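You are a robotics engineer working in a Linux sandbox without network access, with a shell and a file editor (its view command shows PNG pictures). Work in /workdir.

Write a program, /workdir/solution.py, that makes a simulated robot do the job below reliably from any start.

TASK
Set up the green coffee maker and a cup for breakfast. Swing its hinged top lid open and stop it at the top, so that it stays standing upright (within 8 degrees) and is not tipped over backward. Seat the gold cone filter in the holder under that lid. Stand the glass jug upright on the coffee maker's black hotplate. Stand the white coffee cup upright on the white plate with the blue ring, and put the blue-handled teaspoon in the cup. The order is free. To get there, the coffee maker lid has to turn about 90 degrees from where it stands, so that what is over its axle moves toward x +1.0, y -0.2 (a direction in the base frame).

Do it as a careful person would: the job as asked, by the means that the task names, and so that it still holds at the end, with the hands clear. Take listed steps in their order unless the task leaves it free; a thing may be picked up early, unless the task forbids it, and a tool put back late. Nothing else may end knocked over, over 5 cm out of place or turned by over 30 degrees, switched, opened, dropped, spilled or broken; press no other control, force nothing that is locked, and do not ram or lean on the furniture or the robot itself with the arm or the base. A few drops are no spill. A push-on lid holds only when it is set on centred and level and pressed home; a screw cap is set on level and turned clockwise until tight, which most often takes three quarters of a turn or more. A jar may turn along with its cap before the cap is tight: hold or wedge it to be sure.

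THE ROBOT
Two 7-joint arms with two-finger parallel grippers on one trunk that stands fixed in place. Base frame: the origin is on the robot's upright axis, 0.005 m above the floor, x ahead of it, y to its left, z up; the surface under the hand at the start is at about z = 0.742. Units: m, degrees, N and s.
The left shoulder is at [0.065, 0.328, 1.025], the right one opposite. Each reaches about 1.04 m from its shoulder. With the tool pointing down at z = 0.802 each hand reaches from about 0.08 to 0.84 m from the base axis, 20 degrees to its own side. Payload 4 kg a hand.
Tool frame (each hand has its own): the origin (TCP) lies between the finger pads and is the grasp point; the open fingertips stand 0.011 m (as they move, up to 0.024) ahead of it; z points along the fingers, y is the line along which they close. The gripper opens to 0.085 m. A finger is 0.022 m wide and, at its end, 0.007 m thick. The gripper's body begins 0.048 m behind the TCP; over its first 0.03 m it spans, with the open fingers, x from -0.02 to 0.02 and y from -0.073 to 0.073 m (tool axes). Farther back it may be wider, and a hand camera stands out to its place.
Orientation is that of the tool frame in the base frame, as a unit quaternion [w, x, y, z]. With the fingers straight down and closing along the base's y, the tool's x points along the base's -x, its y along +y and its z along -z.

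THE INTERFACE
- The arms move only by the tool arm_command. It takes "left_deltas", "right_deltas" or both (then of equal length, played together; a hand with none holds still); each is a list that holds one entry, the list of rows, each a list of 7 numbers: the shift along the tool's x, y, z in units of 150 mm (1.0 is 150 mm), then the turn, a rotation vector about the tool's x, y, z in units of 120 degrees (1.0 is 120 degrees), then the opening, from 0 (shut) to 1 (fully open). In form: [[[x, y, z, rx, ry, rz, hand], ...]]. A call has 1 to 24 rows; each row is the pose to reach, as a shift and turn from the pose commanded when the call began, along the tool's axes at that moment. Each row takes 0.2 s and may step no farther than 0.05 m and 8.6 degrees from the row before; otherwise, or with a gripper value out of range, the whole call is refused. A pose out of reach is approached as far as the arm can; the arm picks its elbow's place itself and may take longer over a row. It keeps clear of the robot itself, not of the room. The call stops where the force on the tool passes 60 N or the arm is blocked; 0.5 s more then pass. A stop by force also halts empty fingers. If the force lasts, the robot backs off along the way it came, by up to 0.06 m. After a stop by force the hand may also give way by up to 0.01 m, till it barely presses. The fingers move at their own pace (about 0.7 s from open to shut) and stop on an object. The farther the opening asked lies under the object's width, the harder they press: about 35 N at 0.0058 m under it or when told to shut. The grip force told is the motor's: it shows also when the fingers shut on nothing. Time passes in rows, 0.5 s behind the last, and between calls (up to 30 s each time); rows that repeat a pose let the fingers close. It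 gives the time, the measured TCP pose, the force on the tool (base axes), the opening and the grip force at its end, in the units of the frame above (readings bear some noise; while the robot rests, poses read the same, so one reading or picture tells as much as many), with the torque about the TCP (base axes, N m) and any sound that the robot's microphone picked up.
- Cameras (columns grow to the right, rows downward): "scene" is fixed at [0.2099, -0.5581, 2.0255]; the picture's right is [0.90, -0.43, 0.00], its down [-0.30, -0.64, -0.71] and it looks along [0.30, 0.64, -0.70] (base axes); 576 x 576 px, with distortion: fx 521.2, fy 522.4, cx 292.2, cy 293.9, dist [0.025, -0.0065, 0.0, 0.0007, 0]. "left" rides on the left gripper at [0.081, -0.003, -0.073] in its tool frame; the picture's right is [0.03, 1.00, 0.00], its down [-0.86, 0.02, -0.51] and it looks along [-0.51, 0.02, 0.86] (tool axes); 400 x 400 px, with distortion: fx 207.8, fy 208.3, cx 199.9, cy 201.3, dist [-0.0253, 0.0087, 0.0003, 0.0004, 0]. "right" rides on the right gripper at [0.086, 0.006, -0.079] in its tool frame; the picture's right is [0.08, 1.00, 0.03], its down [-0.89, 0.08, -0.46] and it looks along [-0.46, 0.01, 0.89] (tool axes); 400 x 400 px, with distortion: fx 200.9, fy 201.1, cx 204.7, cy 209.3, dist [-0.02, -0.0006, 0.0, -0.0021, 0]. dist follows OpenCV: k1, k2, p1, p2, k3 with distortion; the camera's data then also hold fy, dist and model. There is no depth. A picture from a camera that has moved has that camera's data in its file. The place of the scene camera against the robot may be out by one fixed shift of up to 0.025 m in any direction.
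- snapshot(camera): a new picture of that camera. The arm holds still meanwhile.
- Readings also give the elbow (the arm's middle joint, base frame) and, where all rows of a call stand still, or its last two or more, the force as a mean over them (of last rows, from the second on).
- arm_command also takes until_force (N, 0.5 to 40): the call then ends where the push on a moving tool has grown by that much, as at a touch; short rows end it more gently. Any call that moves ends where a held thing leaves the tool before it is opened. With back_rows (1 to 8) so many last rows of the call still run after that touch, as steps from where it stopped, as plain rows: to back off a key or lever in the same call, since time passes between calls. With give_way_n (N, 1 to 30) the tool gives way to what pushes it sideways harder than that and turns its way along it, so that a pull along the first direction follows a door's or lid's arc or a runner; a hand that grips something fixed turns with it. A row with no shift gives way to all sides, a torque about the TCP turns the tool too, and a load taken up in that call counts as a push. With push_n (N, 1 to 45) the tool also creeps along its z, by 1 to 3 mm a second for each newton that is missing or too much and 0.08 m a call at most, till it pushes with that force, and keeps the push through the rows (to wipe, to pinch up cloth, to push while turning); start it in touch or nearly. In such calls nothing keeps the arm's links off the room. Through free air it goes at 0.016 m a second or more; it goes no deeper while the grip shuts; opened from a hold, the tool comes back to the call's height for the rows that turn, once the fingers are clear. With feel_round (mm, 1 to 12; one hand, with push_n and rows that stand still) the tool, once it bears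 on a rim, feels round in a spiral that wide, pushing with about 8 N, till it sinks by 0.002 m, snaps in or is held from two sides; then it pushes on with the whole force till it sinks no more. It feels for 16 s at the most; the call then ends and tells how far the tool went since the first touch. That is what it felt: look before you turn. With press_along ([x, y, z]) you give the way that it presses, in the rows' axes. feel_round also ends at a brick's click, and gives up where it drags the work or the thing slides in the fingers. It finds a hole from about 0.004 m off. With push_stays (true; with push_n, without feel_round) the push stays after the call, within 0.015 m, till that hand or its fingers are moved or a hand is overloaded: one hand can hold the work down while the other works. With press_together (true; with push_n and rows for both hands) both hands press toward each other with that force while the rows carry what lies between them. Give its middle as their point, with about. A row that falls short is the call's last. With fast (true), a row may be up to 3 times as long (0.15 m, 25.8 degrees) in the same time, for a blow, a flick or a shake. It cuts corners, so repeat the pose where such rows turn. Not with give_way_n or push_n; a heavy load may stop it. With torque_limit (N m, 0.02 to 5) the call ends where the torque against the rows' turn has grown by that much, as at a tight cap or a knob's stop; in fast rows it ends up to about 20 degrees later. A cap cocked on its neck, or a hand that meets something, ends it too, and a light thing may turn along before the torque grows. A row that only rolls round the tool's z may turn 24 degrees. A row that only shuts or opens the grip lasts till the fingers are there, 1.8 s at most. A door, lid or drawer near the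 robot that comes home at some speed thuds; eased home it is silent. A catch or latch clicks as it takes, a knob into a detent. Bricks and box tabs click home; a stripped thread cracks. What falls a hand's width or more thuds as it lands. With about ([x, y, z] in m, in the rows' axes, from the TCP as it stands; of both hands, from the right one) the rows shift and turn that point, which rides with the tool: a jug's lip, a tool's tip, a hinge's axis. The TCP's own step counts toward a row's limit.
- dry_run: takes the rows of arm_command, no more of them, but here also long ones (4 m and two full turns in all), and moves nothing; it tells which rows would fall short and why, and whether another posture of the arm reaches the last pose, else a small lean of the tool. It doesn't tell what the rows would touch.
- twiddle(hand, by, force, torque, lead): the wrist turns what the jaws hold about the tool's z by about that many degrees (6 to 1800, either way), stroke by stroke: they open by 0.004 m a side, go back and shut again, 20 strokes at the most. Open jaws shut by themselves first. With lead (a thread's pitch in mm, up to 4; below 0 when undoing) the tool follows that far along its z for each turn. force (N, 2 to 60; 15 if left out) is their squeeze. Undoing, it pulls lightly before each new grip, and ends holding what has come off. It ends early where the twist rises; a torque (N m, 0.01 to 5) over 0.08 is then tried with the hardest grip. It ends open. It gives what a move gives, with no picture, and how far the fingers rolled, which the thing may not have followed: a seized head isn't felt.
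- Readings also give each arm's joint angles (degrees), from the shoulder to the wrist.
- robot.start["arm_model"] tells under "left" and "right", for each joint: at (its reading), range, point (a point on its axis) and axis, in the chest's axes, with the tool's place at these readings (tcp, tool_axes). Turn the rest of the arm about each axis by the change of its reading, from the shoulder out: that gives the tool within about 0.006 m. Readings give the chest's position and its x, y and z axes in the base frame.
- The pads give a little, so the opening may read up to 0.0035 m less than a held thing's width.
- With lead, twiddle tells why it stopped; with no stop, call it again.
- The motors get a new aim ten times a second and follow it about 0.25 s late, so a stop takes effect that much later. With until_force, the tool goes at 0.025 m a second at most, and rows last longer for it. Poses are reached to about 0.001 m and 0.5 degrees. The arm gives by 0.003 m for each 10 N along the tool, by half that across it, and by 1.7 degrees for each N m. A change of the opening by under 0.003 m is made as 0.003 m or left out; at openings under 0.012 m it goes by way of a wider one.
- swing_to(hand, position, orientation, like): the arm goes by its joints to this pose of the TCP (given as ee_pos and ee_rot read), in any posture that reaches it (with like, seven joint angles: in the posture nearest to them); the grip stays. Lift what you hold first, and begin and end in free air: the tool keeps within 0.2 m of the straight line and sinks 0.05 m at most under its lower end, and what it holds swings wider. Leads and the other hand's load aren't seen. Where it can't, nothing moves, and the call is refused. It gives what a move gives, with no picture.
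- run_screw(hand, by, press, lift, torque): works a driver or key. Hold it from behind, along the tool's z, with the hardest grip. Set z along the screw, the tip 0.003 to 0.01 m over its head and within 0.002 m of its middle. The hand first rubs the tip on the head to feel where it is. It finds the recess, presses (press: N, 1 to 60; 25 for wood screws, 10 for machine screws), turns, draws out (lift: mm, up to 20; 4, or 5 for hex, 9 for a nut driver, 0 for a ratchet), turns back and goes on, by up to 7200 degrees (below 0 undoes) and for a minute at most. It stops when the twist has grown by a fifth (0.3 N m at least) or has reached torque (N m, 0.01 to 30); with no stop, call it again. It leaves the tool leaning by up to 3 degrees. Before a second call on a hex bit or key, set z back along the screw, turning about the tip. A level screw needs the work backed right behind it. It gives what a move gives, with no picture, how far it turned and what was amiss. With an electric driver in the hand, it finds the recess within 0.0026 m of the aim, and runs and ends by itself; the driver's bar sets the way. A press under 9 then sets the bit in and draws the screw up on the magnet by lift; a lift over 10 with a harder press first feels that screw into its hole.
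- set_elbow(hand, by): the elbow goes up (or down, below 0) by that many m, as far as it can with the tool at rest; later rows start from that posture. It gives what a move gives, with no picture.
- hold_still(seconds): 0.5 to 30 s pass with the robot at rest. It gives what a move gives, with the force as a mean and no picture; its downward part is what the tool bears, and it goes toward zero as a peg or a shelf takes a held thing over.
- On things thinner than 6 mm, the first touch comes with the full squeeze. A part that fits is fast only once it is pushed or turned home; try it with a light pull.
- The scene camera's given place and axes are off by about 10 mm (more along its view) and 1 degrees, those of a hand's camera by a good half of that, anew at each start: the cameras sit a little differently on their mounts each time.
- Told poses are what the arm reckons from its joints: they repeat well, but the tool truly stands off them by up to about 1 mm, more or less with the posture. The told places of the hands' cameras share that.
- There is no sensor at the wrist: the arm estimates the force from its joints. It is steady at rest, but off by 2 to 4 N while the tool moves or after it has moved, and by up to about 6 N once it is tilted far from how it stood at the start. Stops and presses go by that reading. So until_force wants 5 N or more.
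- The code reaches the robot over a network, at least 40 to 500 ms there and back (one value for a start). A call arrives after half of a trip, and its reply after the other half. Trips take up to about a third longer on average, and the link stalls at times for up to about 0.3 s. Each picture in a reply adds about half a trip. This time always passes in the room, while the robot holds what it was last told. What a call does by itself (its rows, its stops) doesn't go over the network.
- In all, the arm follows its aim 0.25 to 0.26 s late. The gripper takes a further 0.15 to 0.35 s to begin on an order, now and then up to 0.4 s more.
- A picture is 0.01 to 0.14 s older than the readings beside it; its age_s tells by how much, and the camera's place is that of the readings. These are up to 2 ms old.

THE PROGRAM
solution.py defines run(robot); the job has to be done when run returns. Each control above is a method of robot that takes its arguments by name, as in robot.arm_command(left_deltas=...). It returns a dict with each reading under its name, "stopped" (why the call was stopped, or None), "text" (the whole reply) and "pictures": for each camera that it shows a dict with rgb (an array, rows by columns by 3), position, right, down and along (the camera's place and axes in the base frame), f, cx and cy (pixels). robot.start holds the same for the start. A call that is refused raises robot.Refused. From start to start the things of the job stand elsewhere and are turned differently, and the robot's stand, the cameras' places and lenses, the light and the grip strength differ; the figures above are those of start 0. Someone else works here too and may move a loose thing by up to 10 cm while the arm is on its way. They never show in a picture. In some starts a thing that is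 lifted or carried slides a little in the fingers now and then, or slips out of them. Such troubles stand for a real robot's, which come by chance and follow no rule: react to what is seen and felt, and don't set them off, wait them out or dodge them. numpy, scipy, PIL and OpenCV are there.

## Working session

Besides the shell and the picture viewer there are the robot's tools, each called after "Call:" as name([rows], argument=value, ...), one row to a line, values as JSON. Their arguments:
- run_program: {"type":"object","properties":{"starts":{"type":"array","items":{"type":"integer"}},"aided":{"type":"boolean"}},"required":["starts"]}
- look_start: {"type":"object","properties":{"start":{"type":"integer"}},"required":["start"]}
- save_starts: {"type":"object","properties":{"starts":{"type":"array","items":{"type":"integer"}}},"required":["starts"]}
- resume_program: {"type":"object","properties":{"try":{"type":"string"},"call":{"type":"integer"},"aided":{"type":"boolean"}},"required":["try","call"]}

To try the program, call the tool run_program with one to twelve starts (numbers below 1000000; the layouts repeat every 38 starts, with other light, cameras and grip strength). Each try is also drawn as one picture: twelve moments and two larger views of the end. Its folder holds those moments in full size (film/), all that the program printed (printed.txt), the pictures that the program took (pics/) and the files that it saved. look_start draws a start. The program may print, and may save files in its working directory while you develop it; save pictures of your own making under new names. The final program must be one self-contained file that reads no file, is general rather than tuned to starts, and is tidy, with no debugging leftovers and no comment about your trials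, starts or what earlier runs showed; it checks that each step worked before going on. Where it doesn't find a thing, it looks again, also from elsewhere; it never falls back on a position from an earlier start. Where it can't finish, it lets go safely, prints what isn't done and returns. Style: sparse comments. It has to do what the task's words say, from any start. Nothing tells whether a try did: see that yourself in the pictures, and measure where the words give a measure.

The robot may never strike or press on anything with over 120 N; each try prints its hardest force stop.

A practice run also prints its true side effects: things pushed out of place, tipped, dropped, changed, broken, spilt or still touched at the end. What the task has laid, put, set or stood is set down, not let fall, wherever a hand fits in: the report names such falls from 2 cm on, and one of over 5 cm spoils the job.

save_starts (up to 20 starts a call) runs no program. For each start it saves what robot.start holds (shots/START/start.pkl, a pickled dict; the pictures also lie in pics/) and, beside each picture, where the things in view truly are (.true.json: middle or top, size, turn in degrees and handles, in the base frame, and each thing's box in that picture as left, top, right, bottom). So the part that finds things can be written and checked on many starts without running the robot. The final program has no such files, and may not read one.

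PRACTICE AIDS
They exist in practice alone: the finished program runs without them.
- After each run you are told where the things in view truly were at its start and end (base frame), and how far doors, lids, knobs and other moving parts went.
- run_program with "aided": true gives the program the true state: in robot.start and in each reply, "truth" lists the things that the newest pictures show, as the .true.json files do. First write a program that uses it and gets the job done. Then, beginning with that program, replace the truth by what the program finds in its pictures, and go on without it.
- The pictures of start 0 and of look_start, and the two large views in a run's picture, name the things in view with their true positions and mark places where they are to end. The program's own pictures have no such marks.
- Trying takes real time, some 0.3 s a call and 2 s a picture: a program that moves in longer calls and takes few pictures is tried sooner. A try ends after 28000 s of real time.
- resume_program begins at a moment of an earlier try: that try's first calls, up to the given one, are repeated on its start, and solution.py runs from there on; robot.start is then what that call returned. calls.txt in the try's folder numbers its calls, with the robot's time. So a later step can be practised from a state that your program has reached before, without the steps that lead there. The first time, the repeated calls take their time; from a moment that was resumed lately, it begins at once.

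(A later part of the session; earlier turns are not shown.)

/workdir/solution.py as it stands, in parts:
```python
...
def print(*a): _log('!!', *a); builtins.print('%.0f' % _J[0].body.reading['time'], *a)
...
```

```bash
cd /workdir/dev && cat build.sh && ./build.sh final && cd /workdir && wc -l solution.py && grep -n "DEV\|pickle\|open(" solution.py; awk 'length>125' solution.py | wc -l; python -m pyflakes solution.py 2>&1 | head; tail -150 solution.py
```

```text
#!/bin/bash
cd /workdir/dev
if [ "$1" = final ]; then cat src/*.py | grep -v '# DEV' > ../solution.py; else cat src/*.py tail.py $1 > ../solution.py; fi
python -m py_compile ../solution.py && wc -l ../solution.py; rm -rf ../__pycache__
1723 ../solution.py
1723 solution.py
1026:            if tried[hand, id(grip)] > 12 or not all(map(self.body.arms[hand].may_reach, poses)) or not is_open(hand, k):
0
python3.13: No module named pyflakes
        planned = {other: thing.pose for other, thing in self.things.items()}
        self.body.grip(hand, plan.opening)
        self.approach(plan, [compose(planned[name], plan.grip), *tool_poses(plan.route, plan.grip)])
        for gap in (0.025, 0.0):
            self.confirm(planned)
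            self.reach(hand, backed(compose(self.things[name].pose, plan.grip), gap), to_touch=name == "spoon" and gap == 0)
        self.confirm(planned)

    def take(self, plan):
        body, hand = self.body, plan.hand
        self.close_in(plan)
        width = body.grip(hand, 0)
        if abs(width - plan.width) > 0.003 + 0.06 * plan.width:
            body.grip(hand, plan.opening)
            raise Failed(f"the fingers close to {width:.3f} m instead of {plan.width:.3f} m")
        self.trail = [body.pose(hand)]
        plan.grip = compose(inverse(self.things[plan.name].pose), body.pose(hand))

    def reach(self, hand, pose, to_touch):
        """With to_touch, the fingers feel for the surface under a flat thing and then rise enough to close."""
        self.body.move(hand, [backed(pose, 0.004), shifted(pose, -0.006 * UP)] if to_touch else [pose], 0.005, until_force=7)
        if differs(self.body.pose(hand), pose, 0.008 if to_touch else 0.004, 4):
            raise Failed("the fingers meet something on the way")
        if to_touch:
            self.body.move(hand, [shifted(self.body.pose(hand), 0.0025 * UP)])

    def lead(self, poses, step, **guard):
        """Takes the held thing through the poses; returns why it stopped short, or None."""
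        body, plan = self.body, self.plan
        for pose in poses:
            stopped = body.move(plan.hand, [compose(pose, plan.grip)], step, **guard)
            self.trail.append(body.pose(plan.hand))
            self.things[plan.name].pose = compose(self.trail[-1], inverse(plan.grip))
            if body.width(plan.hand) < plan.width / 2 or "left the tool" in (stopped or ""):
                self.trail = []
                self.scene.drop(plan.name)
                body.grip(plan.hand, plan.opening)
                raise Failed("it has slipped out of the fingers")
            if stopped:
                return stopped
        return None

    def line_up(self, routes):
        """Looks how the thing sits in the fingers and where its goal is, till it is ready to land."""
        scene, plan = self.scene, self.plan
        for leeway in (1, 1.5, 2, 2.5, 2.5):
            views = self.look(plan.route.onto[:1])
            self.require(*plan.route.onto[:1])
            held = scene.best_of(scene.held_fits(plan.name, scene.grounds(views, plan.name), plan.grip))
            if held.support > scene.LIKELY and differs(held.pose, self.things[plan.name].pose, 0.005, 3):
                self.things[plan.name], plan.grip = held, compose(inverse(held.pose), self.body.pose(plan.hand))
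            plan.route = self.planner.onward(plan, routes())
            ready = not differs(self.things[plan.name].pose, plan.route.landing[0], 0.008 * leeway, 5 * leeway)
            if self.lead(plan.route.landing[:1], 0.015):
                break
            if ready:
                return
        raise Failed("it cannot be lined up")

    def land(self):
        """Lowers the thing till it is felt to bear; tells whether it is then where it should be."""
        *near, end = self.plan.route.landing
        if self.lead(near[1:], 0.005, until_force=8):
            return False
        self.lead([end, shifted(end, -0.006 * UP)], 0.003, until_force=6)
        return not differs(self.things[self.plan.name].pose, end, 0.012, 8)

    def transfer(self, plan, routes):
        self.take(plan)
        if self.lead([*plan.route.way, plan.route.landing[0]], 0.02):
            raise Failed("something is in its way")
        for _ in range(3):
            self.line_up(routes)
            gate = len(self.trail)
            if self.land():
                self.things[plan.name].pose = plan.route.landing[-1]
                self.trail = self.trail[-1:]
                return
            self.retrace(gate)
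        raise Failed("it does not go into its place")

    def retrace(self, kept):
        while len(self.trail) > kept:
            self.trail.pop()
            self.body.move(self.plan.hand, self.trail[-1:], 0.01, until_force=7 if len(self.trail) == 1 else 20)

    def withdraw(self):
        """Puts back what has not been landed, lets go and backs off."""
        if self.trail:
            self.retrace(1)
            self.body.grip(self.plan.hand, self.plan.opening)
        if self.plan:
            self.body.move(self.plan.hand, [backed(self.body.pose(self.plan.hand), HOVER)], 0.015)
        self.plan, self.trail = None, []

    def rake(self, plan):
        """Sweeps a flat thing over the worktop with the fingertips."""
        self.close_in(plan)
        thing, goal = self.things[plan.name], plan.route.landing[-1]
        shift, start = at(goal[0] - thing.pose[0], 0), shifted(self.body.pose(plan.hand), -0.001 * UP)
        thing.pose = goal
        if self.body.move(plan.hand, [start, shifted(start, shift + 0.008 * unit(shift))], 0.008, until_force=12):
            raise Failed("something is in its way")

    def put(self, name):
        """Takes the thing to its place or, if no hand can from where it is, makes it handier."""
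        if plan := self.planner.to_place(name):
            self.transfer(plan, lambda: WAYS[name][1](self.things))
        elif not (plan := self.planner.to_handier(name)):
            raise Stuck("no hand can take it from where it is")
        elif plan.width < plan.opening:
            self.transfer(plan, lambda: [plan.route])
        else:
            self.rake(plan)

    def attempt(self, name):
        """Tries one step; tells whether it is worth going on with this thing."""
        hopeful = True
        try:
            self.require(name, GOALS[name][0])
            self.open_lid() if name == "lid" else self.put(name)
        except (Failed, self.body.robot.Refused) as trouble:
            print(f"{name}: {trouble}")
            hopeful = not isinstance(trouble, Stuck)
        self.planner.attempts[name] += 1
        self.withdraw()
        self.rest()
        self.look(self.WATCHED)
        return hopeful

    def is_due(self, name):
        return not self.scene.done(name) and (name not in self.AFTER or self.scene.done(self.AFTER[name]))

    def work(self):
        self.survey()
        for name in [*GOALS] * 3:
            for _ in range(5):
                if not (self.is_due(name) and self.attempt(name)):
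                    break


def run(robot):
    job = Job(robot)
    for stage in (job.work, job.withdraw, job.rest):
        try:
            stage()
        except Exception as trouble:
            print(f"Cannot go on: {trouble}")
    missing = [words for name, (_, words) in GOALS.items() if not job.scene.done(name)]
    print("Not done: " + "; ".join(missing) if missing else "All done.")
```

```bash
cd /workdir && python - <<'E'
import ast,re,collections
src=open('solution.py').read()
t=ast.parse(src)
names=collections.Counter(re.findall(r'[A-Za-z_][A-Za-z_0-9]*',src))
defs=set()
for n in ast.walk(t):
    if isinstance(n,(ast.FunctionDef,ast.ClassDef)): defs.add(n.name)
    elif isinstance(n,ast.Name) and isinstance(n.ctx,ast.Store): defs.add(n.id)
    elif isinstance(n,ast.alias): defs.add(n.asname or n.name)
    elif isinstance(n,ast.arg): defs.add(n.arg)
    elif isinstance(n,ast.Attribute) and isinstance(n.ctx,ast.Store): defs.add(n.attr)
print('once only:',[d for d in defs if names[d]<2])
E
grep -n '#' solution.py | head -50; sed -n 1,60p solution.py; cp solution.py dev/final_029.py; cp -r dev/src dev/src_029; python - <<'E'
s=[190000+39*k for k in range(0,36,3)]
print(s,[x%38 for x in s])
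E
```

```text
once only: ['_filter', 'run', '_jug']
75:# ---------------------------------------------------------------- cameras
242:# ---------------------------------------------------------------- arm and room models
413:# ---------------------------------------------------------------- shapes of the things
414:# Each thing's frame has its origin under its middle (the maker's: under the hotplate) and z up.
415:# x points to the maker's back, to a handle, along the filter's bar, or to the spoon's bowl.
416:# Cup, plate and spoon are a set: their measures are multiplied by its size.
425:RIMS = {"jug": (0.048, 0.134, 0), "filter": (0.057, 0.086, 12), "cup": (0.031, CUP_HEIGHT, 3)}  # radius, height, flare
497:# ---------------------------------------------------------------- looks of the things
498:# A look is a list of convex pieces: (corners, paint, paint from behind, layer). Pieces of layer 0
499:# hide what is behind them; those of other layers lie flat and are painted first, in their order.
584:# ---------------------------------------------------------------- finding the things
585:# Each freedom of a fit is a column of likely shifts, turns and growth in the thing's frame.
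709:# Points of each thing with the paint that they show (or, weighted below zero, do not show).
729:# Of round things: points on what sticks out, the paint that tells it, and the corners (radius, height) they rest on.
816:# ---------------------------------------------------------------- moving the robot
1116:# ---------------------------------------------------------------- grips and routes
1117:# A grip is the tool's pose in the thing's frame. A route lists the thing's poses on the way and in landing.
1317:# ---------------------------------------------------------------- what is known of the scene
1326:        self.level, self.lid_angle = 0.9, 0.0  # a kitchen worktop's usual height, until it is measured
1452:# ---------------------------------------------------------------- the job
1457:    # Places to look from: hand, point in the maker's frame, azimuth and lean. The last shows the raised lid.
"""Sets up the coffee maker (lid, filter, jug) and a cup with a spoon on the plate."""
import collections
import contextlib
import functools
import itertools
from types import SimpleNamespace as Thing

import cv2
import numpy as np
from scipy.optimize import least_squares
from scipy.spatial import cKDTree
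from scipy.spatial.transform import Rotation as Rot

UP = np.array([0.0, 0.0, 1.0])
ORIGIN = (np.zeros(3), np.eye(3))
HANDS = ("left", "right")
CAMERAS = (*HANDS, "scene")
FULL_OPEN = 0.085
HOVER = 0.065


class Failed(Exception):
    """A step has gone wrong."""


class Stuck(Failed):
    """A step cannot be begun as things stand."""


def unit(v):
    return np.asarray(v, float) / np.linalg.norm(v)


def heading(deg):
    a = np.radians(deg)
    return np.stack([np.cos(a), np.sin(a), np.zeros_like(a)], -1)


def bearing(v):
    return float(np.degrees(np.arctan2(v[1], v[0])))


def wrap(deg, period=360.0):
    return (deg + period / 2) % period - period / 2


def at(xy, z):
    return np.array([xy[0], xy[1], z])


def apart(a, b):
    return float(np.hypot(a[0] - b[0], a[1] - b[1]))


def turn(axis, deg):
    return cv2.Rodrigues(unit(axis) * np.radians(deg))[0]


def rotvec(R):
    return Rot.from_matrix(R).as_rotvec()
[190000, 190117, 190234, 190351, 190468, 190585, 190702, 190819, 190936, 191053, 191170, 191287] [0, 3, 6, 9, 12, 15, 18, 21, 24, 27, 30, 33]
```

```bash
cd /workdir && grep -n "getattr\|def _filter\|def _jug" solution.py
```

```text
(no output)
```

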